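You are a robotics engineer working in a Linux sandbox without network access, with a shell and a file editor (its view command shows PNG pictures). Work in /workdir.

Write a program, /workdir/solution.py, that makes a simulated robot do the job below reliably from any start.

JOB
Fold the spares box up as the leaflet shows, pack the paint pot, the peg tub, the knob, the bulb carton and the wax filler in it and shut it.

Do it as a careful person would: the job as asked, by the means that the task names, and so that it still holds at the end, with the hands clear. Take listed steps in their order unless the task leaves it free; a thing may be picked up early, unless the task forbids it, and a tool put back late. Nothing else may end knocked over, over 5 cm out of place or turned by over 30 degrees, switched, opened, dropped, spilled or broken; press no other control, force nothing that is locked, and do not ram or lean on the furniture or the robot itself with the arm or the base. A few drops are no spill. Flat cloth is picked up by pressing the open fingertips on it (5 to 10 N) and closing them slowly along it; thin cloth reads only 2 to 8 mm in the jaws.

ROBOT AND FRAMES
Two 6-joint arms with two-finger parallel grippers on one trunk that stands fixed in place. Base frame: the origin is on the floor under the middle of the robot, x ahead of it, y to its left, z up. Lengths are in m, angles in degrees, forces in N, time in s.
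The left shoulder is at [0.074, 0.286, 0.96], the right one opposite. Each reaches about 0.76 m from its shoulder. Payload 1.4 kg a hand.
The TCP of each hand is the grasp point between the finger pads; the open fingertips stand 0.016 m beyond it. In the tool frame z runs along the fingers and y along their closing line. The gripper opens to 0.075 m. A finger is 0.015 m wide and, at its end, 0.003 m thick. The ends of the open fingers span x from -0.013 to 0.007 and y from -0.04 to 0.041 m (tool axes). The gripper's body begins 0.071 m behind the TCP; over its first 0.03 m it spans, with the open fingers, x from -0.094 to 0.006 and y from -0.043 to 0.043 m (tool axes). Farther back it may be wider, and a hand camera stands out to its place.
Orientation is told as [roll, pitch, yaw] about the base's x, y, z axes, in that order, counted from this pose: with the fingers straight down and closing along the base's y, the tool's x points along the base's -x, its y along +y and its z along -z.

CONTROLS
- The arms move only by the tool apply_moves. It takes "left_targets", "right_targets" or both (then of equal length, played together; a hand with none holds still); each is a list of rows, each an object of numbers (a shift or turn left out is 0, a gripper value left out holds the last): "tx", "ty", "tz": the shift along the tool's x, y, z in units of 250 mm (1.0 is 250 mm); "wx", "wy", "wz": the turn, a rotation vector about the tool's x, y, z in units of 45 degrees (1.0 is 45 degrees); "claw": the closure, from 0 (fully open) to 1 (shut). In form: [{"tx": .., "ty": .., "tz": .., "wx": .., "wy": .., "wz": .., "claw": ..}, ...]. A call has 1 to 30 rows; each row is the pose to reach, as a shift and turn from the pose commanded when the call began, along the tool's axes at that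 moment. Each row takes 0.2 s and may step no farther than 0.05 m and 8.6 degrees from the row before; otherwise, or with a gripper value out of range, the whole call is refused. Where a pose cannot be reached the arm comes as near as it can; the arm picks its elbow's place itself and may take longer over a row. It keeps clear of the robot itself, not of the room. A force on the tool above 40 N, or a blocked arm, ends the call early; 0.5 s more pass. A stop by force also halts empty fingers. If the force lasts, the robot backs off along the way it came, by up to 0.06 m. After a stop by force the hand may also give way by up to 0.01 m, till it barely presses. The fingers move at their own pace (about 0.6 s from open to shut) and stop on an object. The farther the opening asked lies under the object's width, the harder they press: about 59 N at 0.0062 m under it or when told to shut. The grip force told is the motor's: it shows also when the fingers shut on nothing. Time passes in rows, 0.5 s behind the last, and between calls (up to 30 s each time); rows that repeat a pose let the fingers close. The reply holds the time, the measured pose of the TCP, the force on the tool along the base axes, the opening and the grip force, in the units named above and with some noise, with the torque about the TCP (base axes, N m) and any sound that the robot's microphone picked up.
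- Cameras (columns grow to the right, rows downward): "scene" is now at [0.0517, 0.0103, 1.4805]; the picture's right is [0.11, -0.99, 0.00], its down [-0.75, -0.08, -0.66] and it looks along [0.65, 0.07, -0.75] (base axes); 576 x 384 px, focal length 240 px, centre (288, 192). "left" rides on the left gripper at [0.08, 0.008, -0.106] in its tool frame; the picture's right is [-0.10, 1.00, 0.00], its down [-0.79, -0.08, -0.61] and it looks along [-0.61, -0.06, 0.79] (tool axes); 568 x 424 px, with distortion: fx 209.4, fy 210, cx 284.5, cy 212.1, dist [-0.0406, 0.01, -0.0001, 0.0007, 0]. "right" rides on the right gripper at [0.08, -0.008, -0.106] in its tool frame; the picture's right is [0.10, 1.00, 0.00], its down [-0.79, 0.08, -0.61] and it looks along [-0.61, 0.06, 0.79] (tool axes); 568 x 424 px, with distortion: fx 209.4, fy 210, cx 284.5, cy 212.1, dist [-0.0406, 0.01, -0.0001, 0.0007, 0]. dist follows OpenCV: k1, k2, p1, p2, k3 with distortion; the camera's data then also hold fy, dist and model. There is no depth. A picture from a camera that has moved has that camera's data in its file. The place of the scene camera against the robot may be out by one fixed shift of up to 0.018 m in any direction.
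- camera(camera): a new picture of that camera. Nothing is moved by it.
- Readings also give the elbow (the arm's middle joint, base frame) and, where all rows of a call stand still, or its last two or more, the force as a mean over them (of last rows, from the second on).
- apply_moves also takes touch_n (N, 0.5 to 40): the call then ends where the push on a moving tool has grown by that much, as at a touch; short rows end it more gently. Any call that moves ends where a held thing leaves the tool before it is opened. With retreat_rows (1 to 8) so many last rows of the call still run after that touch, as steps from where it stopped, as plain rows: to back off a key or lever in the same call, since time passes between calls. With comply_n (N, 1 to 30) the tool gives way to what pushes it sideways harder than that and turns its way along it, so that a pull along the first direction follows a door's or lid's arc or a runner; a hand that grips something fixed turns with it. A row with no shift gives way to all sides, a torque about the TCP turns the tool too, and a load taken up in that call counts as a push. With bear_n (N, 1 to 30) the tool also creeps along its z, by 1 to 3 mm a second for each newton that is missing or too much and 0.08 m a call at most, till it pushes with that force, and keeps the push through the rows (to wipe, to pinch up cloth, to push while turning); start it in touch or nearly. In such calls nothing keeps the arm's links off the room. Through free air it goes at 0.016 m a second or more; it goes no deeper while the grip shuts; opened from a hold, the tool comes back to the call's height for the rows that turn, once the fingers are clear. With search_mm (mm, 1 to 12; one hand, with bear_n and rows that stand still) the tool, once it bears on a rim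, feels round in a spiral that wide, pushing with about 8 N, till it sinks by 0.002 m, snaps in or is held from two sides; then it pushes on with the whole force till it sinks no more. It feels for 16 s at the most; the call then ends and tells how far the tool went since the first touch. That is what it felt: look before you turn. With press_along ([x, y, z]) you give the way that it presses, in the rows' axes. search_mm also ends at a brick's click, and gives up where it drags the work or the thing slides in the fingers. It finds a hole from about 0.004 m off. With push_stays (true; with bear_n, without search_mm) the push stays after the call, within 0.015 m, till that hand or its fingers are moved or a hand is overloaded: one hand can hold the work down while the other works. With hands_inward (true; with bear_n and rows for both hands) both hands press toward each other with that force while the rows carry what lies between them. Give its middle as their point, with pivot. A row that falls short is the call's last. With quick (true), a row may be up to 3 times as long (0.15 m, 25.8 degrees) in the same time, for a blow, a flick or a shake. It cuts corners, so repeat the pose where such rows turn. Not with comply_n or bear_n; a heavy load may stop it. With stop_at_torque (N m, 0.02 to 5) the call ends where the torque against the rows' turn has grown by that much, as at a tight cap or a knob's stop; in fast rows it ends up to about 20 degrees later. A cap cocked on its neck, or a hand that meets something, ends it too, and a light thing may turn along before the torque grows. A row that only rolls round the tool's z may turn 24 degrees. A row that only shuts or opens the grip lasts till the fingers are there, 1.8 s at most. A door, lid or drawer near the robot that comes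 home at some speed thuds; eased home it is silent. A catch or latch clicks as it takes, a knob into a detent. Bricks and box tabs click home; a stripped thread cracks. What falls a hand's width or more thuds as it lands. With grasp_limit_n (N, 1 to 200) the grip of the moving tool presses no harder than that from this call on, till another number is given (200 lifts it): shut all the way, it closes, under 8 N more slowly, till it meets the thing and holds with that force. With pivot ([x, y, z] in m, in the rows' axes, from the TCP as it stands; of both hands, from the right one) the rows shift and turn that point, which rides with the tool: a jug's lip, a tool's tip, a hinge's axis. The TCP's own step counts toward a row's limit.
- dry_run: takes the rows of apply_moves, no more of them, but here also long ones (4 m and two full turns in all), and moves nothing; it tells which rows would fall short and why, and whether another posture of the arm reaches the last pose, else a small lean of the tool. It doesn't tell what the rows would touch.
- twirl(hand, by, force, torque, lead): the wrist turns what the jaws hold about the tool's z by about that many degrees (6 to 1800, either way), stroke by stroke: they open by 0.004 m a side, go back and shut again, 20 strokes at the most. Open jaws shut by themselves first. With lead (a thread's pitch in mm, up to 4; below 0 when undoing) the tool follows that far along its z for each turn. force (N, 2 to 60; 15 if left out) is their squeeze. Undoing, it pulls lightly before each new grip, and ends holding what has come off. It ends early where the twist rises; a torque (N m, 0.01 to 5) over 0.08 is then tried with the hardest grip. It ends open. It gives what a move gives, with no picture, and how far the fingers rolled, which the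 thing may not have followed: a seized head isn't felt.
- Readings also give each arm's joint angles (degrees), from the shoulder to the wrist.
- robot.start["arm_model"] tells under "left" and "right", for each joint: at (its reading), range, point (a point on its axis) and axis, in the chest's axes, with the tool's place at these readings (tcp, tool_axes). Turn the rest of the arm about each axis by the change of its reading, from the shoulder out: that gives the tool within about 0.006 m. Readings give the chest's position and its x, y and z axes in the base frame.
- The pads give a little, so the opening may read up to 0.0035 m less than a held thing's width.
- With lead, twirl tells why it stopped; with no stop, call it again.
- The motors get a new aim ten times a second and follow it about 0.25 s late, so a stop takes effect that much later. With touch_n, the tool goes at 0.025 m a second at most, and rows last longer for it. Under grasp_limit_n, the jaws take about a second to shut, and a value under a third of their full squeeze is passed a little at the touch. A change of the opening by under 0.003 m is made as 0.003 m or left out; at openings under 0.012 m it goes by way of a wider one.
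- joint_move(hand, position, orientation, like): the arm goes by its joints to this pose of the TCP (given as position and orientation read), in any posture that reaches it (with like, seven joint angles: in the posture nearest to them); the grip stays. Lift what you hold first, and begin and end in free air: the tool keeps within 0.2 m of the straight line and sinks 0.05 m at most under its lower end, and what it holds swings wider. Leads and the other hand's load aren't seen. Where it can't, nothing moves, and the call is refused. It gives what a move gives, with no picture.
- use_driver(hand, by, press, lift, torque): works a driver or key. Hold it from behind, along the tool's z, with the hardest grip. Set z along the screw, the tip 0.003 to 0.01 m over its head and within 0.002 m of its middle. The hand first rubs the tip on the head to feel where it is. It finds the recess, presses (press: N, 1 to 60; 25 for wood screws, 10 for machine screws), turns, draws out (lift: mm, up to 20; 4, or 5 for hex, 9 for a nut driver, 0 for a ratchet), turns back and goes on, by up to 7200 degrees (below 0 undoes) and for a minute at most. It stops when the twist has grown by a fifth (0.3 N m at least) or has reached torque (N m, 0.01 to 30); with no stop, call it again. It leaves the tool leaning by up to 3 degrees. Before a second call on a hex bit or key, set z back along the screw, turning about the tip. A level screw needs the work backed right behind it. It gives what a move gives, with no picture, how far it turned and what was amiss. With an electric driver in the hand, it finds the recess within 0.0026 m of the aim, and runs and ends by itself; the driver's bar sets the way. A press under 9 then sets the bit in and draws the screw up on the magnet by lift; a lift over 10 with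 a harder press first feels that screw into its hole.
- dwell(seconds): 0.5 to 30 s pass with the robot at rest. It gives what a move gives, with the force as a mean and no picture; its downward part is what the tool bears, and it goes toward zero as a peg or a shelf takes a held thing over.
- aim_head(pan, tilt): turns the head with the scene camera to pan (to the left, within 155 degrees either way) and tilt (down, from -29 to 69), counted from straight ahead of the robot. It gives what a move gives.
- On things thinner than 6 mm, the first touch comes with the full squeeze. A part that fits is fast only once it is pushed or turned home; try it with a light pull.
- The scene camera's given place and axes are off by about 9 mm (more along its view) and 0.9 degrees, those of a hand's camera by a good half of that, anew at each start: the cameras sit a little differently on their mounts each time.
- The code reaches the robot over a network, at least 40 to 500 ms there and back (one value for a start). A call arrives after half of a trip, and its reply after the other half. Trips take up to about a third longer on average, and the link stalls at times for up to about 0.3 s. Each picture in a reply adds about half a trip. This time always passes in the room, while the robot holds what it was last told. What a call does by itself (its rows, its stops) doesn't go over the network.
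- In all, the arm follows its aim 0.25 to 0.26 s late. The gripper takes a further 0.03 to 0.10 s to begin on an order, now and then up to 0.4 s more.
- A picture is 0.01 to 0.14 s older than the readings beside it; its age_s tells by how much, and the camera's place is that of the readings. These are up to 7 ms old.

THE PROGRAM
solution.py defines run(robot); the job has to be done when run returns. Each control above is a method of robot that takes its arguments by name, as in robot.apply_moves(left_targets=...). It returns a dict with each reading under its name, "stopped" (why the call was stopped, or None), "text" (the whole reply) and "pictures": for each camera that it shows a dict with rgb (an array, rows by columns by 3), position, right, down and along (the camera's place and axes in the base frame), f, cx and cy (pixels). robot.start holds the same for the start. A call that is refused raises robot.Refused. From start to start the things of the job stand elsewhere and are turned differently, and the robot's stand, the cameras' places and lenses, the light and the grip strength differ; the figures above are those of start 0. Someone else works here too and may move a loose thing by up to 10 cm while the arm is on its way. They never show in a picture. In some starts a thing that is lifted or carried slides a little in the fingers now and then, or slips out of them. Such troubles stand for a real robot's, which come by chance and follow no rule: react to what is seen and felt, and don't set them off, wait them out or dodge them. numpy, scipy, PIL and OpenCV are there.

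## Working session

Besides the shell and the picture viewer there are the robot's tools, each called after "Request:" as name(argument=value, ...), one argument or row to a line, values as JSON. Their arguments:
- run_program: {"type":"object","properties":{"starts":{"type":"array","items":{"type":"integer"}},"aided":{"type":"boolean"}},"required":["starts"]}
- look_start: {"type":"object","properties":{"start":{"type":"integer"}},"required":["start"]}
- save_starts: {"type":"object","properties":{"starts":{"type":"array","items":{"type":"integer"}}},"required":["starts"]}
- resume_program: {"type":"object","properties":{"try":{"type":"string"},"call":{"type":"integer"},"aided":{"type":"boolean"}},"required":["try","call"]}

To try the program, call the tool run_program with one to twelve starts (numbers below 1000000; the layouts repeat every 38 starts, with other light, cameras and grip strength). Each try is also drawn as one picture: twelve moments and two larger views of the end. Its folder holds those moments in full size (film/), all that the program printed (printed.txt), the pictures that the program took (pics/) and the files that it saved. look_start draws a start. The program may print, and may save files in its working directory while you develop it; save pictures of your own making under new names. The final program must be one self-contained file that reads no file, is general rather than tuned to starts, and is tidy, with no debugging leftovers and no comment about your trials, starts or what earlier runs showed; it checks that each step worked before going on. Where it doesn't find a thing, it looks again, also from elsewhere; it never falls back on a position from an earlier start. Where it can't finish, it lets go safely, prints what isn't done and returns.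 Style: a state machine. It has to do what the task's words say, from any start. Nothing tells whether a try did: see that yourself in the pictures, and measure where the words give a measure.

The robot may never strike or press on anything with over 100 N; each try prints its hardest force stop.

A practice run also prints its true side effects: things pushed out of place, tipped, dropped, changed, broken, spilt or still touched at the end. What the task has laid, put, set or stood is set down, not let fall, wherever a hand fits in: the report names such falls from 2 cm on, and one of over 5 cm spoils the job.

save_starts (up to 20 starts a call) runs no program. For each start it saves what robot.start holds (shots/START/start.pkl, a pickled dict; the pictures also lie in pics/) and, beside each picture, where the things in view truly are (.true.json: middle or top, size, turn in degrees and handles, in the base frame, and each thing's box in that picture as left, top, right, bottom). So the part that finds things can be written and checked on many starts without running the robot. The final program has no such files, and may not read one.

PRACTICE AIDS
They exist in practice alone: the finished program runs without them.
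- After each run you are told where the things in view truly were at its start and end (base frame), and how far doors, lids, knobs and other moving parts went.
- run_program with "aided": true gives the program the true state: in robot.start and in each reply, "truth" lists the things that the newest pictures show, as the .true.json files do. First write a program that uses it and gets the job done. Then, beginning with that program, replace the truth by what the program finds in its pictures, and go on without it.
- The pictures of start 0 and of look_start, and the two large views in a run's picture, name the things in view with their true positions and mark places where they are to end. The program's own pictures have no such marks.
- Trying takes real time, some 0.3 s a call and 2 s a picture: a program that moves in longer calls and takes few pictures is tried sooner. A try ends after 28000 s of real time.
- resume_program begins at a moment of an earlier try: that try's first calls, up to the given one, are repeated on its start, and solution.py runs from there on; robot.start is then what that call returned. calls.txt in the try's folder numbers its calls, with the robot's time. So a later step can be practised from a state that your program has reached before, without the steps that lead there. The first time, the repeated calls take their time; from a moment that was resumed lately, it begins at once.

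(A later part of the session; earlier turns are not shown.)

Request:
run_program(
  starts=[27,28,29,30,31,32,33,34,35,36,37],
  aided=true,
)

```text
start 27: the program ran to its end; ended at 73 s after 44 calls; force stops 0; side effects: none; picture: runs/058_start27/film.png
truly, at the start (base frame, m): spares box middle [0.409, 0.165, 0.741], turned -98.0 degrees; paint pot middle [0.459, -0.171, 0.77], turned 43.0 degrees; spares box inside top [0.411, 0.165, 0.743], turned -98.0 degrees; peg tub middle [0.536, -0.13, 0.765], turned 43.0 degrees; knob middle [0.518, -0.234, 0.766], turned 43.0 degrees; bulb carton middle [0.599, -0.201, 0.768], turned 51.0 degrees; wax filler middle [0.603, -0.296, 0.762], turned 38.0 degrees; spares box right front ear middle [0.29, 0.051, 0.741], turned to -0.0 degrees (shut 90.0, open 0.0); spares box right side middle [0.391, 0.036, 0.741], turned to 0.0 degrees (shut 90.0, open 0.0); spares box front wall middle [0.31, 0.179, 0.741], turned to -0.0 degrees (shut 90.0, open 0.0); spares box wall top middle [0.284, 0.183, 0.741], turned to -0.0 degrees (shut 90.0, open 0.0); spares box inner wall middle [0.257, 0.187, 0.741], turned to 0.0 degrees (shut 90.0, open 0.0); spares box right back ear middle [0.49, 0.022, 0.741], turned to 0.0 degrees (shut 90.0, open 0.0); spares box back wall middle [0.509, 0.151, 0.741], turned to -0.0 degrees (shut 90.0, open 0.0); spares board middle [0.552, -0.209, 0.746], turned 43.0 degrees; spares box left front ear middle [0.327, 0.308, 0.741], turned to -0.0 degrees (shut 90.0, open 0.0)
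truly, at the end (base frame, m): spares box middle [0.409, 0.165, 0.741], turned -98.0 degrees; paint pot middle [0.459, -0.171, 0.77], turned 43.0 degrees; spares box inside top [0.411, 0.165, 0.743], turned -98.0 degrees; peg tub middle [0.536, -0.13, 0.765], turned 43.0 degrees; knob middle [0.518, -0.234, 0.766], turned 43.0 degrees; bulb carton middle [0.599, -0.201, 0.768], turned 51.0 degrees; wax filler middle [0.603, -0.296, 0.762], turned 38.0 degrees; spares box left front ear middle [0.327, 0.308, 0.741], turned to -0.0 degrees (shut 90.0, open 0.0); spares box left side middle [0.428, 0.294, 0.741], turned to 0.0 degrees (shut 90.0, open 0.0); spares box inner wall middle [0.257, 0.187, 0.741], turned to 0.0 degrees (shut 90.0, open 0.0); spares box wall top middle [0.284, 0.183, 0.741], turned to -0.0 degrees (shut 90.0, open 0.0); spares box front wall middle [0.31, 0.179, 0.741], turned to -0.0 degrees (shut 90.0, open 0.0); spares box left back ear middle [0.527, 0.28, 0.741], turned to 0.0 degrees (shut 90.0, open 0.0)
truly, parts that move: spares box right front ear turns from 90 (shut) to 0 (open) degrees: -0 at the start, -0 to -0 on the way, -0 at the end; spares box right side turns from 90 (shut) to 0 (open) degrees: 0 at the start, 0 to 0 on the way, 0 at the end; spares box front wall turns from 90 (shut) to 0 (open) degrees: -0 at the start, -0 to -0 on the way, -0 at the end; spares box wall top turns from 90 (shut) to 0 (open) degrees: -0 at the start, -0 to -0 on the way, -0 at the end; spares box inner wall turns from 90 (shut) to 0 (open) degrees: 0 at the start, 0 to 0 on the way, 0 at the end; spares box right back ear turns from 90 (shut) to 0 (open) degrees: 0 at the start, 0 to 0 on the way, 0 at the end; spares box back wall turns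 from 90 (shut) to 0 (open) degrees: -0 at the start, -0 to -0 on the way, -0 at the end; spares box left front ear turns from 90 (shut) to 0 (open) degrees: -0 at the start, -0 to -0 on the way, -0 at the end

start 28: the program ran to its end; ended at 72 s after 44 calls; force stops 0; side effects: none; picture: runs/058_start28/film.png
truly, at the start (base frame, m): spares box middle [0.328, 0.154, 0.741], turned -84.0 degrees; paint pot middle [0.542, -0.065, 0.77], turned -29.0 degrees; spares box inside top [0.329, 0.154, 0.743], turned -84.0 degrees; peg tub middle [0.604, -0.126, 0.765], turned -29.0 degrees; knob middle [0.499, -0.141, 0.766], turned -29.0 degrees; bulb carton middle [0.555, -0.208, 0.768], turned -21.0 degrees; wax filler middle [0.466, -0.241, 0.762], turned -34.0 degrees; spares box front wall middle [0.228, 0.144, 0.741], turned to -0.0 degrees (shut 90.0, open 0.0); spares box right side middle [0.34, 0.025, 0.741], turned to 0.0 degrees (shut 90.0, open 0.0); spares box wall top middle [0.201, 0.142, 0.741], turned to -0.0 degrees (shut 90.0, open 0.0); spares box back wall middle [0.427, 0.164, 0.741], turned to -0.0 degrees (shut 90.0, open 0.0); spares box right front ear middle [0.238, 0.015, 0.741], turned to -0.0 degrees (shut 90.0, open 0.0); spares box inner wall middle [0.175, 0.139, 0.741], turned to -0.0 degrees (shut 90.0, open 0.0); spares box right back ear middle [0.44, 0.035, 0.741], turned to 0.0 degrees (shut 90.0, open 0.0); spares box left side middle [0.315, 0.284, 0.741], turned to 0.0 degrees (shut 90.0, open 0.0); spares board middle [0.533, -0.166, 0.746], turned -29.0 degrees
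truly, at the end (base frame, m): spares box middle [0.328, 0.154, 0.741], turned -84.0 degrees; paint pot middle [0.542, -0.065, 0.77], turned -29.0 degrees; spares box inside top [0.329, 0.154, 0.743], turned -84.0 degrees; peg tub middle [0.604, -0.126, 0.765], turned -29.0 degrees; knob middle [0.499, -0.141, 0.766], turned -29.0 degrees; bulb carton middle [0.555, -0.208, 0.768], turned -21.0 degrees; wax filler middle [0.466, -0.241, 0.762], turned -34.0 degrees; spares box left side middle [0.315, 0.284, 0.741], turned to 0.0 degrees (shut 90.0, open 0.0); spares box left front ear middle [0.213, 0.274, 0.741], turned to -0.0 degrees (shut 90.0, open 0.0); spares box left back ear middle [0.414, 0.293, 0.741], turned to 0.0 degrees (shut 90.0, open 0.0); spares box left lid wing middle [0.513, 0.293, 0.741], turned to 0.0 degrees (shut 90.0, open 0.0); spares box front wall middle [0.228, 0.144, 0.741], turned to -0.0 degrees (shut 90.0, open 0.0)
truly, parts that move: spares box front wall turns from 90 (shut) to 0 (open) degrees: -0 at the start, -0 to -0 on the way, -0 at the end; spares box right side turns from 90 (shut) to 0 (open) degrees: 0 at the start, 0 to 0 on the way, 0 at the end; spares box wall top turns from 90 (shut) to 0 (open) degrees: -0 at the start, -0 to -0 on the way, -0 at the end; spares box back wall turns from 90 (shut) to 0 (open) degrees: -0 at the start, -0 to -0 on the way, -0 at the end; spares box right front ear turns from 90 (shut) to 0 (open) degrees: -0 at the start, -0 to -0 on the way, -0 at the end; spares box inner wall turns from 90 (shut) to 0 (open) degrees: -0 at the start, -0 to -0 on the way, -0 at the end; spares box right back ear turns from 90 (shut) to 0 (open) degrees: 0 at the start, 0 to 0 on the way, 0 at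 the end; spares box left side turns from 90 (shut) to 0 (open) degrees: 0 at the start, 0 to 0 on the way, 0 at the end

start 29: the program ran to its end; ended at 63 s after 44 calls; force stops 0; side effects: none; picture: runs/058_start29/film.png
truly, at the start (base frame, m): spares box middle [0.387, 0.06, 0.741], turned -80.0 degrees; paint pot middle [0.624, -0.329, 0.77], turned -141.0 degrees; spares box inside top [0.389, 0.06, 0.743], turned -80.0 degrees; peg tub middle [0.545, -0.364, 0.765], turned -141.0 degrees; knob middle [0.57, -0.261, 0.766], turned -141.0 degrees; bulb carton middle [0.487, -0.289, 0.768], turned -133.0 degrees; wax filler middle [0.489, -0.193, 0.762], turned -146.0 degrees; spares box wall top middle [0.262, 0.038, 0.741], turned to -0.0 degrees (shut 90.0, open 0.0); spares box front wall middle [0.288, 0.042, 0.741], turned to -0.0 degrees (shut 90.0, open 0.0); spares box inner wall middle [0.236, 0.033, 0.741], turned to 0.0 degrees (shut 90.0, open 0.0); spares box right front ear middle [0.309, -0.086, 0.741], turned to -0.0 degrees (shut 90.0, open 0.0); spares box left front ear middle [0.263, 0.17, 0.741], turned to -0.0 degrees (shut 90.0, open 0.0); spares box right side middle [0.41, -0.068, 0.741], turned to 0.0 degrees (shut 90.0, open 0.0); spares board middle [0.534, -0.284, 0.746], turned -141.0 degrees; spares box left side middle [0.364, 0.188, 0.741], turned to 0.0 degrees (shut 90.0, open 0.0); spares box back wall middle [0.486, 0.078, 0.741], turned to -0.0 degrees (shut 90.0, open 0.0)
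truly, at the end (base frame, m): spares box middle [0.387, 0.06, 0.741], turned -80.0 degrees; paint pot middle [0.624, -0.329, 0.77], turned -141.0 degrees; spares box inside top [0.389, 0.06, 0.743], turned -80.0 degrees; peg tub middle [0.545, -0.364, 0.765], turned -141.0 degrees; knob middle [0.57, -0.261, 0.766], turned -141.0 degrees; bulb carton middle [0.487, -0.289, 0.768], turned -133.0 degrees; wax filler middle [0.489, -0.193, 0.762], turned -146.0 degrees; spares box left side middle [0.364, 0.188, 0.741], turned to 0.0 degrees (shut 90.0, open 0.0); spares box left front ear middle [0.263, 0.17, 0.741], turned to -0.0 degrees (shut 90.0, open 0.0)
truly, parts that move: spares box wall top turns from 90 (shut) to 0 (open) degrees: -0 at the start, -0 to -0 on the way, -0 at the end; spares box front wall turns from 90 (shut) to 0 (open) degrees: -0 at the start, -0 to -0 on the way, -0 at the end; spares box inner wall turns from 90 (shut) to 0 (open) degrees: 0 at the start, 0 to 0 on the way, 0 at the end; spares box right front ear turns from 90 (shut) to 0 (open) degrees: -0 at the start, -0 to -0 on the way, -0 at the end; spares box left front ear turns from 90 (shut) to 0 (open) degrees: -0 at the start, -0 to -0 on the way, -0 at the end; spares box right side turns from 90 (shut) to 0 (open) degrees: 0 at the start, 0 to 0 on the way, 0 at the end; spares box left side turns from 90 (shut) to 0 (open) degrees: 0 at the start, 0 to 0 on the way, 0 at the end; spares box back wall turns from 90 (shut) to 0 (open) degrees: -0 at the start, -0 to -0 on the way, -0 at the end

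start 30: the program ran to its end; ended at 66 s after 44 calls; force stops 0; side effects: none; picture: runs/058_start30/film.png
truly, at the start (base frame, m): spares box middle [0.341, 0.218, 0.741], turned -82.0 degrees; paint pot middle [0.474, -0.064, 0.77], turned 106.0 degrees; spares box inside top [0.343, 0.218, 0.743], turned -82.0 degrees; peg tub middle [0.472, 0.023, 0.765], turned 106.0 degrees; knob middle [0.558, -0.04, 0.766], turned 106.0 degrees; bulb carton middle [0.564, 0.048, 0.768], turned 114.0 degrees; wax filler middle [0.651, 0.008, 0.762], turned 101.0 degrees; spares box back wall middle [0.44, 0.231, 0.741], turned to -0.0 degrees (shut 90.0, open 0.0); spares box right side middle [0.359, 0.089, 0.741], turned to 0.0 degrees (shut 90.0, open 0.0); spares box front wall middle [0.241, 0.204, 0.741], turned to -0.0 degrees (shut 90.0, open 0.0); spares box right back ear middle [0.457, 0.103, 0.741], turned to 0.0 degrees (shut 90.0, open 0.0); spares box wall top middle [0.215, 0.2, 0.741], turned to -0.0 degrees (shut 90.0, open 0.0); spares box right front ear middle [0.257, 0.075, 0.741], turned to -0.0 degrees (shut 90.0, open 0.0); spares box left side middle [0.323, 0.347, 0.741], turned to 0.0 degrees (shut 90.0, open 0.0); spares box inner wall middle [0.189, 0.197, 0.741], turned to 0.0 degrees (shut 90.0, open 0.0); spares box left back ear middle [0.422, 0.36, 0.741], turned to 0.0 degrees (shut 90.0, open 0.0)
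truly, at the end (base frame, m): spares box middle [0.341, 0.218, 0.741], turned -82.0 degrees; paint pot middle [0.474, -0.064, 0.77], turned 106.0 degrees; spares box inside top [0.343, 0.218, 0.743], turned -82.0 degrees; peg tub middle [0.472, 0.023, 0.765], turned 106.0 degrees; knob middle [0.558, -0.04, 0.766], turned 106.0 degrees; bulb carton middle [0.564, 0.048, 0.768], turned 114.0 degrees; wax filler middle [0.651, 0.008, 0.762], turned 101.0 degrees; box leaflet middle [0.222, 0.633, 0.873], turned -57.0 degrees; spares box left side middle [0.323, 0.347, 0.741], turned to 0.0 degrees (shut 90.0, open 0.0); spares box left front ear middle [0.222, 0.332, 0.741], turned to -0.0 degrees (shut 90.0, open 0.0); spares box left back ear middle [0.422, 0.36, 0.741], turned to 0.0 degrees (shut 90.0, open 0.0); spares box front wall middle [0.241, 0.204, 0.741], turned to -0.0 degrees (shut 90.0, open 0.0); spares box wall top middle [0.215, 0.2, 0.741], turned to -0.0 degrees (shut 90.0, open 0.0); spares box inner wall middle [0.189, 0.197, 0.741], turned to 0.0 degrees (shut 90.0, open 0.0); spares box left lid wing middle [0.521, 0.364, 0.741], turned to 0.0 degrees (shut 90.0, open 0.0); spares box back wall middle [0.44, 0.231, 0.741], turned to -0.0 degrees (shut 90.0, open 0.0)
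truly, parts that move: spares box back wall turns from 90 (shut) to 0 (open) degrees: -0 at the start, -0 to -0 on the way, -0 at the end; spares box right side turns from 90 (shut) to 0 (open) degrees: 0 at the start, 0 to 0 on the way, 0 at the end; spares box front wall turns from 90 (shut) to 0 (open) degrees: -0 at the start, -0 to -0 on the way, -0 at the end; spares box right back ear turns from 90 (shut) to 0 (open) degrees: 0 at the start, 0 to 0 on the way, 0 at the end; spares box wall top turns from 90 (shut) to 0 (open) degrees: -0 at the start, -0 to -0 on the way, -0 at the end; spares box right front ear turns from 90 (shut) to 0 (open) degrees: -0 at the start, -0 to -0 on the way, -0 at the end; spares box left side turns from 90 (shut) to 0 (open) degrees: 0 at the start, 0 to 0 on the way, 0 at the end; spares box inner wall turns from 90 (shut) to 0 (open) degrees: 0 at the start, 0 to 0 on the way, 0 at the end

start 31: the program ran to its end; ended at 69 s after 44 calls; force stops 0; side effects: none; picture: runs/058_start31/film.png
truly, at the start (base frame, m): spares box middle [0.332, 0.071, 0.741], turned -109.0 degrees; paint pot middle [0.531, -0.229, 0.77], turned -103.0 degrees; spares box inside top [0.334, 0.071, 0.743], turned -109.0 degrees; peg tub middle [0.491, -0.306, 0.765], turned -103.0 degrees; knob middle [0.446, -0.21, 0.766], turned -103.0 degrees; bulb carton middle [0.399, -0.283, 0.768], turned -95.0 degrees; wax filler middle [0.341, -0.206, 0.762], turned -108.0 degrees; spares box front wall middle [0.237, 0.104, 0.741], turned to -0.0 degrees (shut 90.0, open 0.0); spares box wall top middle [0.212, 0.113, 0.741], turned to -0.0 degrees (shut 90.0, open 0.0); spares box right side middle [0.29, -0.052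, 0.741], turned to 0.0 degrees (shut 90.0, open 0.0); spares box right front ear middle [0.193, -0.018, 0.741], turned to -0.0 degrees (shut 90.0, open 0.0); spares box inner wall middle [0.187, 0.121, 0.741], turned to -0.0 degrees (shut 90.0, open 0.0); spares box back wall middle [0.427, 0.039, 0.741], turned to -0.0 degrees (shut 90.0, open 0.0); spares box left side middle [0.374, 0.194, 0.741], turned to 0.0 degrees (shut 90.0, open 0.0); spares box right back ear middle [0.384, -0.084, 0.741], turned to 0.0 degrees (shut 90.0, open 0.0); spares box left front ear middle [0.278, 0.228, 0.741], turned to -0.0 degrees (shut 90.0, open 0.0)
truly, at the end (base frame, m): spares box middle [0.332, 0.071, 0.741], turned -109.0 degrees; paint pot middle [0.531, -0.229, 0.77], turned -103.0 degrees; spares box inside top [0.334, 0.071, 0.743], turned -109.0 degrees; peg tub middle [0.491, -0.306, 0.765], turned -103.0 degrees; knob middle [0.446, -0.21, 0.766], turned -103.0 degrees; bulb carton middle [0.399, -0.283, 0.768], turned -95.0 degrees; wax filler middle [0.341, -0.206, 0.762], turned -108.0 degrees; spares box left front ear middle [0.278, 0.228, 0.741], turned to -0.0 degrees (shut 90.0, open 0.0); spares box left side middle [0.374, 0.194, 0.741], turned to 0.0 degrees (shut 90.0, open 0.0); spares board middle [0.432, -0.25, 0.746], turned -103.0 degrees
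truly, parts that move: spares box front wall turns from 90 (shut) to 0 (open) degrees: -0 at the start, -0 to -0 on the way, -0 at the end; spares box wall top turns from 90 (shut) to 0 (open) degrees: -0 at the start, -0 to -0 on the way, -0 at the end; spares box right side turns from 90 (shut) to 0 (open) degrees: 0 at the start, 0 to 0 on the way, 0 at the end; spares box right front ear turns from 90 (shut) to 0 (open) degrees: -0 at the start, -0 to -0 on the way, -0 at the end; spares box inner wall turns from 90 (shut) to 0 (open) degrees: -0 at the start, -0 to -0 on the way, -0 at the end; spares box back wall turns from 90 (shut) to 0 (open) degrees: -0 at the start, -0 to -0 on the way, -0 at the end; spares box left side turns from 90 (shut) to 0 (open) degrees: 0 at the start, 0 to 0 on the way, 0 at the end; spares box right back ear turns from 90 (shut) to 0 (open) degrees: 0 at the start, 0 to 0 on the way, 0 at the end

start 32: the program ran to its end; ended at 61 s after 44 calls; force stops 0; side effects: none; picture: runs/058_start32/film.png
truly, at the start (base frame, m): spares box middle [0.307, 0.061, 0.741], turned -88.0 degrees; paint pot middle [0.52, -0.386, 0.77], turned 147.0 degrees; spares box inside top [0.308, 0.061, 0.743], turned -88.0 degrees; peg tub middle [0.461, -0.321, 0.765], turned 147.0 degrees; knob middle [0.567, -0.313, 0.766], turned 147.0 degrees; bulb carton middle [0.515, -0.243, 0.768], turned 155.0 degrees; wax filler middle [0.607, -0.216, 0.762], turned 142.0 degrees; spares box right side middle [0.312, -0.069, 0.741], turned to 0.0 degrees (shut 90.0, open 0.0); spares box right front ear middle [0.21, -0.073, 0.741], turned to -0.0 degrees (shut 90.0, open 0.0); spares box front wall middle [0.206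, 0.057, 0.741], turned to -0.0 degrees (shut 90.0, open 0.0); spares box wall top middle [0.18, 0.055, 0.741], turned to -0.0 degrees (shut 90.0, open 0.0); spares box inner wall middle [0.153, 0.054, 0.741], turned to -0.0 degrees (shut 90.0, open 0.0); spares box right back ear middle [0.412, -0.065, 0.741], turned to 0.0 degrees (shut 90.0, open 0.0); spares box back wall middle [0.407, 0.065, 0.741], turned to -0.0 degrees (shut 90.0, open 0.0); spares box left side middle [0.301, 0.191, 0.741], turned to 0.0 degrees (shut 90.0, open 0.0); spares box left front ear middle [0.199, 0.186, 0.741], turned to -0.0 degrees (shut 90.0, open 0.0)
truly, at the end (base frame, m): spares box middle [0.307, 0.061, 0.741], turned -88.0 degrees; paint pot middle [0.52, -0.386, 0.77], turned 147.0 degrees; spares box inside top [0.308, 0.061, 0.743], turned -88.0 degrees; peg tub middle [0.461, -0.321, 0.765], turned 147.0 degrees; knob middle [0.567, -0.313, 0.766], turned 147.0 degrees; bulb carton middle [0.515, -0.243, 0.768], turned 155.0 degrees; wax filler middle [0.607, -0.216, 0.762], turned 142.0 degrees; spares box left side middle [0.301, 0.191, 0.741], turned to 0.0 degrees (shut 90.0, open 0.0); spares box left front ear middle [0.199, 0.186, 0.741], turned to -0.0 degrees (shut 90.0, open 0.0); spares box left back ear middle [0.401, 0.195, 0.741], turned to 0.0 degrees (shut 90.0, open 0.0); spares board middle [0.535, -0.286, 0.746], turned 147.0 degrees
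truly, parts that move: spares box right side turns from 90 (shut) to 0 (open) degrees: 0 at the start, 0 to 0 on the way, 0 at the end; spares box right front ear turns from 90 (shut) to 0 (open) degrees: -0 at the start, -0 to -0 on the way, -0 at the end; spares box front wall turns from 90 (shut) to 0 (open) degrees: -0 at the start, -0 to -0 on the way, -0 at the end; spares box wall top turns from 90 (shut) to 0 (open) degrees: -0 at the start, -0 to -0 on the way, -0 at the end; spares box inner wall turns from 90 (shut) to 0 (open) degrees: -0 at the start, -0 to -0 on the way, -0 at the end; spares box right back ear turns from 90 (shut) to 0 (open) degrees: 0 at the start, 0 to 0 on the way, 0 at the end; spares box back wall turns from 90 (shut) to 0 (open) degrees: -0 at the start, -0 to -0 on the way, -0 at the end; spares box left side turns from 90 (shut) to 0 (open) degrees: 0 at the start, 0 to 0 on the way, 0 at the end

start 33: the program ran to its end; ended at 51 s after 44 calls; force stops 0; side effects: none; picture: runs/058_start33/film.png
truly, at the start (base frame, m): spares box middle [0.365, 0.234, 0.741], turned -66.0 degrees; paint pot middle [0.462, -0.062, 0.77], turned 73.0 degrees; spares box inside top [0.367, 0.235, 0.743], turned -66.0 degrees; peg tub middle [0.507, 0.013, 0.765], turned 73.0 degrees; knob middle [0.546, -0.086, 0.766], turned 73.0 degrees; bulb carton middle [0.598, -0.016, 0.768], turned 81.0 degrees; wax filler middle [0.65, -0.096, 0.762], turned 68.0 degrees; spares box back wall middle [0.457, 0.276, 0.741], turned to -0.0 degrees (shut 90.0, open 0.0); spares box right side middle [0.419, 0.116, 0.741], turned to 0.0 degrees (shut 90.0, open 0.0); spares box front wall middle [0.274, 0.193, 0.741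], turned to -0.0 degrees (shut 90.0, open 0.0); spares box wall top middle [0.25, 0.181, 0.741], turned to -0.0 degrees (shut 90.0, open 0.0); spares box right back ear middle [0.51, 0.157, 0.741], turned to 0.0 degrees (shut 90.0, open 0.0); spares box right front ear middle [0.326, 0.073, 0.741], turned to -0.0 degrees (shut 90.0, open 0.0); spares box left side middle [0.311, 0.353, 0.741], turned to 0.0 degrees (shut 90.0, open 0.0); spares box inner wall middle [0.226, 0.171, 0.741], turned to 0.0 degrees (shut 90.0, open 0.0); spares box left back ear middle [0.402, 0.394, 0.741], turned to 0.0 degrees (shut 90.0, open 0.0)
truly, at the end (base frame, m): spares box middle [0.365, 0.234, 0.741], turned -66.0 degrees; paint pot middle [0.462, -0.062, 0.77], turned 73.0 degrees; spares box inside top [0.367, 0.235, 0.743], turned -66.0 degrees; peg tub middle [0.507, 0.013, 0.765], turned 73.0 degrees; knob middle [0.546, -0.086, 0.766], turned 73.0 degrees; bulb carton middle [0.598, -0.016, 0.768], turned 81.0 degrees; wax filler middle [0.65, -0.096, 0.762], turned 68.0 degrees; box leaflet middle [0.227, 0.658, 0.873], turned -41.0 degrees; spares box left side middle [0.311, 0.353, 0.741], turned to 0.0 degrees (shut 90.0, open 0.0); spares box left back ear middle [0.402, 0.394, 0.741], turned to 0.0 degrees (shut 90.0, open 0.0); spares box left front ear middle [0.218, 0.31, 0.741], turned to -0.0 degrees (shut 90.0, open 0.0); spares box left lid wing middle [0.496, 0.426, 0.741], turned to 0.0 degrees (shut 90.0, open 0.0); spares box back wall middle [0.457, 0.276, 0.741], turned to -0.0 degrees (shut 90.0, open 0.0); spares box front wall middle [0.274, 0.193, 0.741], turned to -0.0 degrees (shut 90.0, open 0.0); spares box wall top middle [0.25, 0.181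, 0.741], turned to -0.0 degrees (shut 90.0, open 0.0); spares box inner wall middle [0.226, 0.171, 0.741], turned to 0.0 degrees (shut 90.0, open 0.0)
truly, parts that move: spares box back wall turns from 90 (shut) to 0 (open) degrees: -0 at the start, -0 to -0 on the way, -0 at the end; spares box right side turns from 90 (shut) to 0 (open) degrees: 0 at the start, 0 to 0 on the way, 0 at the end; spares box front wall turns from 90 (shut) to 0 (open) degrees: -0 at the start, -0 to -0 on the way, -0 at the end; spares box wall top turns from 90 (shut) to 0 (open) degrees: -0 at the start, -0 to -0 on the way, -0 at the end; spares box right back ear turns from 90 (shut) to 0 (open) degrees: 0 at the start, 0 to 0 on the way, 0 at the end; spares box right front ear turns from 90 (shut) to 0 (open) degrees: -0 at the start, -0 to -0 on the way, -0 at the end; spares box left side turns from 90 (shut) to 0 (open) degrees: 0 at the start, 0 to 0 on the way, 0 at the end; spares box inner wall turns from 90 (shut) to 0 (open) degrees: 0 at the start, 0 to 0 on the way, 0 at the end

start 34: the program ran to its end; ended at 64 s after 44 calls; force stops 0; side effects: none; picture: runs/058_start34/film.png
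truly, at the start (base frame, m): spares box middle [0.412, 0.201, 0.741], turned -85.0 degrees; paint pot middle [0.559, -0.062, 0.77], turned -51.0 degrees; spares box inside top [0.414, 0.201, 0.743], turned -85.0 degrees; peg tub middle [0.595, -0.141, 0.765], turned -51.0 degrees; knob middle [0.491, -0.116, 0.766], turned -51.0 degrees; bulb carton middle [0.519, -0.199, 0.768], turned -43.0 degrees; wax filler middle [0.424, -0.197, 0.762], turned -56.0 degrees; spares box right front ear middle [0.323, 0.062, 0.741], turned to -0.0 degrees (shut 90.0, open 0.0); spares box front wall middle [0.313, 0.191, 0.741], turned to -0.0 degrees (shut 90.0, open 0.0); spares box wall top middle [0.286, 0.189, 0.741], turned to -0.0 degrees (shut 90.0, open 0.0); spares box inner wall middle [0.26, 0.186, 0.741], turned to -0.0 degrees (shut 90.0, open 0.0); spares box right side middle [0.425, 0.071, 0.741], turned to 0.0 degrees (shut 90.0, open 0.0); spares board middle [0.514, -0.152, 0.746], turned -51.0 degrees; spares box right back ear middle [0.524, 0.081, 0.741], turned to 0.0 degrees (shut 90.0, open 0.0); spares box left front ear middle [0.298, 0.321, 0.741], turned to -0.0 degrees (shut 90.0, open 0.0); spares box back wall middle [0.512, 0.21, 0.741], turned to -0.0 degrees (shut 90.0, open 0.0)
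truly, at the end (base frame, m): spares box middle [0.412, 0.201, 0.741], turned -85.0 degrees; paint pot middle [0.559, -0.062, 0.77], turned -51.0 degrees; spares box inside top [0.414, 0.201, 0.743], turned -85.0 degrees; peg tub middle [0.595, -0.141, 0.765], turned -51.0 degrees; knob middle [0.491, -0.116, 0.766], turned -51.0 degrees; bulb carton middle [0.519, -0.199, 0.768], turned -43.0 degrees; wax filler middle [0.424, -0.197, 0.762], turned -56.0 degrees; spares box left front ear middle [0.298, 0.321, 0.741], turned to -0.0 degrees (shut 90.0, open 0.0); spares box left side middle [0.4, 0.33, 0.741], turned to 0.0 degrees (shut 90.0, open 0.0); spares box left back ear middle [0.5, 0.34, 0.741], turned to 0.0 degrees (shut 90.0, open 0.0); spares box wall top middle [0.286, 0.189, 0.741], turned to -0.0 degrees (shut 90.0, open 0.0); spares box front wall middle [0.313, 0.191, 0.741], turned to -0.0 degrees (shut 90.0, open 0.0); spares box inner wall middle [0.26, 0.186, 0.741], turned to -0.0 degrees (shut 90.0, open 0.0)
truly, parts that move: spares box right front ear turns from 90 (shut) to 0 (open) degrees: -0 at the start, -0 to -0 on the way, -0 at the end; spares box front wall turns from 90 (shut) to 0 (open) degrees: -0 at the start, -0 to -0 on the way, -0 at the end; spares box wall top turns from 90 (shut) to 0 (open) degrees: -0 at the start, -0 to -0 on the way, -0 at the end; spares box inner wall turns from 90 (shut) to 0 (open) degrees: -0 at the start, -0 to -0 on the way, -0 at the end; spares box right side turns from 90 (shut) to 0 (open) degrees: 0 at the start, 0 to 0 on the way, 0 at the end; spares box right back ear turns from 90 (shut) to 0 (open) degrees: 0 at the start, 0 to 0 on the way, 0 at the end; spares box left front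 ear turns from 90 (shut) to 0 (open) degrees: -0 at the start, -0 to -0 on the way, -0 at the end; spares box back wall turns from 90 (shut) to 0 (open) degrees: -0 at the start, -0 to -0 on the way, -0 at the end

start 35: the program ran to its end; ended at 66 s after 44 calls; force stops 0; side effects: none; picture: runs/058_start35/film.png
truly, at the start (base frame, m): spares box middle [0.418, -0.012, 0.741], turned -107.0 degrees; paint pot middle [0.582, -0.357, 0.77], turned -129.0 degrees; spares box inside top [0.42, -0.012, 0.743], turned -107.0 degrees; peg tub middle [0.511, -0.408, 0.765], turned -129.0 degrees; knob middle [0.514, -0.302, 0.766], turned -129.0 degrees; bulb carton middle [0.439, -0.346, 0.768], turned -121.0 degrees; wax filler middle [0.422, -0.252, 0.762], turned -134.0 degrees; spares box inner wall middle [0.271, 0.033, 0.741], turned to 0.0 degrees (shut 90.0, open 0.0); spares box wall top middle [0.296, 0.025, 0.741], turned to -0.0 degrees (shut 90.0, open 0.0); spares box front wall middle [0.322, 0.017, 0.741], turned to -0.0 degrees (shut 90.0, open 0.0); spares box right front ear middle [0.282, -0.106, 0.741], turned to -0.0 degrees (shut 90.0, open 0.0); spares box left front ear middle [0.358, 0.142, 0.741], turned to -0.0 degrees (shut 90.0, open 0.0); spares box right side middle [0.38, -0.136, 0.741], turned to 0.0 degrees (shut 90.0, open 0.0); spares box left side middle [0.456, 0.113, 0.741], turned to 0.0 degrees (shut 90.0, open 0.0); spares box back wall middle [0.514, -0.041, 0.741], turned to -0.0 degrees (shut 90.0, open 0.0); spares box right back ear middle [0.476, -0.165, 0.741], turned to 0.0 degrees (shut 90.0, open 0.0)
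truly, at the end (base frame, m): spares box middle [0.418, -0.012, 0.741], turned -107.0 degrees; paint pot middle [0.582, -0.357, 0.77], turned -129.0 degrees; spares box inside top [0.42, -0.012, 0.743], turned -107.0 degrees; peg tub middle [0.511, -0.408, 0.765], turned -129.0 degrees; knob middle [0.514, -0.302, 0.766], turned -129.0 degrees; bulb carton middle [0.439, -0.346, 0.768], turned -121.0 degrees; wax filler middle [0.422, -0.252, 0.762], turned -134.0 degrees; spares board middle [0.484, -0.331, 0.746], turned -129.0 degrees
truly, parts that move: spares box inner wall turns from 90 (shut) to 0 (open) degrees: 0 at the start, 0 to 0 on the way, 0 at the end; spares box wall top turns from 90 (shut) to 0 (open) degrees: -0 at the start, -0 to -0 on the way, -0 at the end; spares box front wall turns from 90 (shut) to 0 (open) degrees: -0 at the start, -0 to -0 on the way, -0 at the end; spares box right front ear turns from 90 (shut) to 0 (open) degrees: -0 at the start, -0 to -0 on the way, -0 at the end; spares box left front ear turns from 90 (shut) to 0 (open) degrees: -0 at the start, -0 to -0 on the way, -0 at the end; spares box right side turns from 90 (shut) to 0 (open) degrees: 0 at the start, 0 to 0 on the way, 0 at the end; spares box left side turns from 90 (shut) to 0 (open) degrees: 0 at the start, 0 to 0 on the way, 0 at the end; spares box back wall turns from 90 (shut) to 0 (open) degrees: -0 at the start, -0 to -0 on the way, -0 at the end

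start 36: the program ran to its end; ended at 74 s after 44 calls; force stops 0; side effects: none; picture: runs/058_start36/film.png
truly, at the start (base frame, m): spares box middle [0.373, 0.126, 0.741], turned -41.0 degrees; paint pot middle [0.653, -0.179, 0.77], turned 165.0 degrees; spares box inside top [0.374, 0.127, 0.743], turned -41.0 degrees; peg tub middle [0.578, -0.136, 0.765], turned 165.0 degrees; knob middle [0.676, -0.095, 0.766], turned 165.0 degrees; bulb carton middle [0.604, -0.045, 0.768], turned 173.0 degrees; wax filler middle [0.683, 0.01, 0.762], turned 160.0 degrees; spares box left side middle [0.275, 0.211, 0.741], turned to 0.0 degrees (shut 90.0, open 0.0); spares box left front ear middle [0.208, 0.133, 0.741], turned to -0.0 degrees (shut 90.0, open 0.0); spares box front wall middle [0.308, 0.05, 0.741], turned to -0.0 degrees (shut 90.0, open 0.0); spares box wall top middle [0.29, 0.03, 0.741], turned to -0.0 degrees (shut 90.0, open 0.0); spares box left back ear middle [0.34, 0.286, 0.741], turned to 0.0 degrees (shut 90.0, open 0.0); spares box back wall middle [0.439, 0.202, 0.741], turned to -0.0 degrees (shut 90.0, open 0.0); spares box inner wall middle [0.273, 0.01, 0.741], turned to 0.0 degrees (shut 90.0, open 0.0); spares box right side middle [0.472, 0.041, 0.741], turned to 0.0 degrees (shut 90.0, open 0.0); spares box right front ear middle [0.405, -0.037, 0.741], turned to -0.0 degrees (shut 90.0, open 0.0)
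truly, at the end (base frame, m): spares box middle [0.373, 0.126, 0.741], turned -41.0 degrees; paint pot middle [0.653, -0.179, 0.77], turned 165.0 degrees; spares box inside top [0.374, 0.127, 0.743], turned -41.0 degrees; peg tub middle [0.578, -0.136, 0.765], turned 165.0 degrees; knob middle [0.676, -0.095, 0.766], turned 165.0 degrees; bulb carton middle [0.604, -0.045, 0.768], turned 173.0 degrees; wax filler middle [0.683, 0.01, 0.762], turned 160.0 degrees; box leaflet middle [0.36, 0.632, 0.873], turned -41.0 degrees; spares box left lid wing middle [0.412, 0.354, 0.741], turned to 0.0 degrees (shut 90.0, open 0.0); spares box left back ear middle [0.34, 0.286, 0.741], turned to 0.0 degrees (shut 90.0, open 0.0); spares box left side middle [0.275, 0.211, 0.741], turned to 0.0 degrees (shut 90.0, open 0.0); spares box lid middle [0.501, 0.274, 0.741], turned to 0.0 degrees (shut 90.0, open 0.0); spares box back wall middle [0.439, 0.202, 0.741], turned to -0.0 degrees (shut 90.0, open 0.0); spares box lid flap middle [0.56, 0.342, 0.741], turned to 0.0 degrees (shut 90.0, open 0.0); spares box left front ear middle [0.208, 0.133, 0.741], turned to -0.0 degrees (shut 90.0, open 0.0)
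truly, parts that move: spares box left side turns from 90 (shut) to 0 (open) degrees: 0 at the start, 0 to 0 on the way, 0 at the end; spares box left front ear turns from 90 (shut) to 0 (open) degrees: -0 at the start, -0 to -0 on the way, -0 at the end; spares box front wall turns from 90 (shut) to 0 (open) degrees: -0 at the start, -0 to -0 on the way, -0 at the end; spares box wall top turns from 90 (shut) to 0 (open) degrees: -0 at the start, -0 to -0 on the way, -0 at the end; spares box left back ear turns from 90 (shut) to 0 (open) degrees: 0 at the start, 0 to 0 on the way, 0 at the end; spares box back wall turns from 90 (shut) to 0 (open) degrees: -0 at the start, -0 to -0 on the way, -0 at the end; spares box inner wall turns from 90 (shut) to 0 (open) degrees: 0 at the start, 0 to 0 on the way, 0 at the end; spares box right side turns from 90 (shut) to 0 (open) degrees: 0 at the start, 0 to 0 on the way, 0 at the end

start 37: the program ran to its end; ended at 62 s after 44 calls; force stops 0; side effects: none; picture: runs/058_start37/film.png
truly, at the start (base frame, m): spares box middle [0.372, 0.035, 0.741], turned -100.0 degrees; paint pot middle [0.476, -0.303, 0.77], turned -127.0 degrees; spares box inside top [0.374, 0.035, 0.743], turned -100.0 degrees; peg tub middle [0.408, -0.357, 0.765], turned -127.0 degrees; knob middle [0.406, -0.251, 0.766], turned -127.0 degrees; bulb carton middle [0.333, -0.299, 0.768], turned -119.0 degrees; wax filler middle [0.311, -0.206, 0.762], turned -132.0 degrees; spares box right front ear middle [0.249, -0.076, 0.741], turned to -0.0 degrees (shut 90.0, open 0.0); spares box front wall middle [0.273, 0.052, 0.741], turned to -0.0 degrees (shut 90.0, open 0.0); spares box wall top middle [0.247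, 0.057, 0.741], turned to -0.0 degrees (shut 90.0, open 0.0); spares box inner wall middle [0.221, 0.061, 0.741], turned to 0.0 degrees (shut 90.0, open 0.0); spares box right side middle [0.35, -0.093, 0.741], turned to 0.0 degrees (shut 90.0, open 0.0); spares board middle [0.377, -0.282, 0.746], turned -127.0 degrees; spares box right back ear middle [0.448, -0.11, 0.741], turned to 0.0 degrees (shut 90.0, open 0.0); spares box back wall middle [0.471, 0.018, 0.741], turned to -0.0 degrees (shut 90.0, open 0.0); spares box left front ear middle [0.293, 0.181, 0.741], turned to -0.0 degrees (shut 90.0, open 0.0)
truly, at the end (base frame, m): spares box middle [0.372, 0.035, 0.741], turned -100.0 degrees; paint pot middle [0.476, -0.303, 0.77], turned -127.0 degrees; spares box inside top [0.374, 0.035, 0.743], turned -100.0 degrees; peg tub middle [0.408, -0.357, 0.765], turned -127.0 degrees; knob middle [0.406, -0.251, 0.766], turned -127.0 degrees; bulb carton middle [0.333, -0.299, 0.768], turned -119.0 degrees; wax filler middle [0.311, -0.206, 0.762], turned -132.0 degrees; spares board middle [0.377, -0.282, 0.746], turned -127.0 degrees; spares box left front ear middle [0.293, 0.181, 0.741], turned to -0.0 degrees (shut 90.0, open 0.0)
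truly, parts that move: spares box right front ear turns from 90 (shut) to 0 (open) degrees: -0 at the start, -0 to -0 on the way, -0 at the end; spares box front wall turns from 90 (shut) to 0 (open) degrees: -0 at the start, -0 to -0 on the way, -0 at the end; spares box wall top turns from 90 (shut) to 0 (open) degrees: -0 at the start, -0 to -0 on the way, -0 at the end; spares box inner wall turns from 90 (shut) to 0 (open) degrees: 0 at the start, 0 to 0 on the way, 0 at the end; spares box right side turns from 90 (shut) to 0 (open) degrees: 0 at the start, 0 to 0 on the way, 0 at the end; spares box right back ear turns from 90 (shut) to 0 (open) degrees: 0 at the start, 0 to 0 on the way, 0 at the end; spares box back wall turns from 90 (shut) to 0 (open) degrees: -0 at the start, -0 to -0 on the way, -0 at the end; spares box left front ear turns from 90 (shut) to 0 (open) degrees: -0 at the start, -0 to -0 on the way, -0 at the end
```

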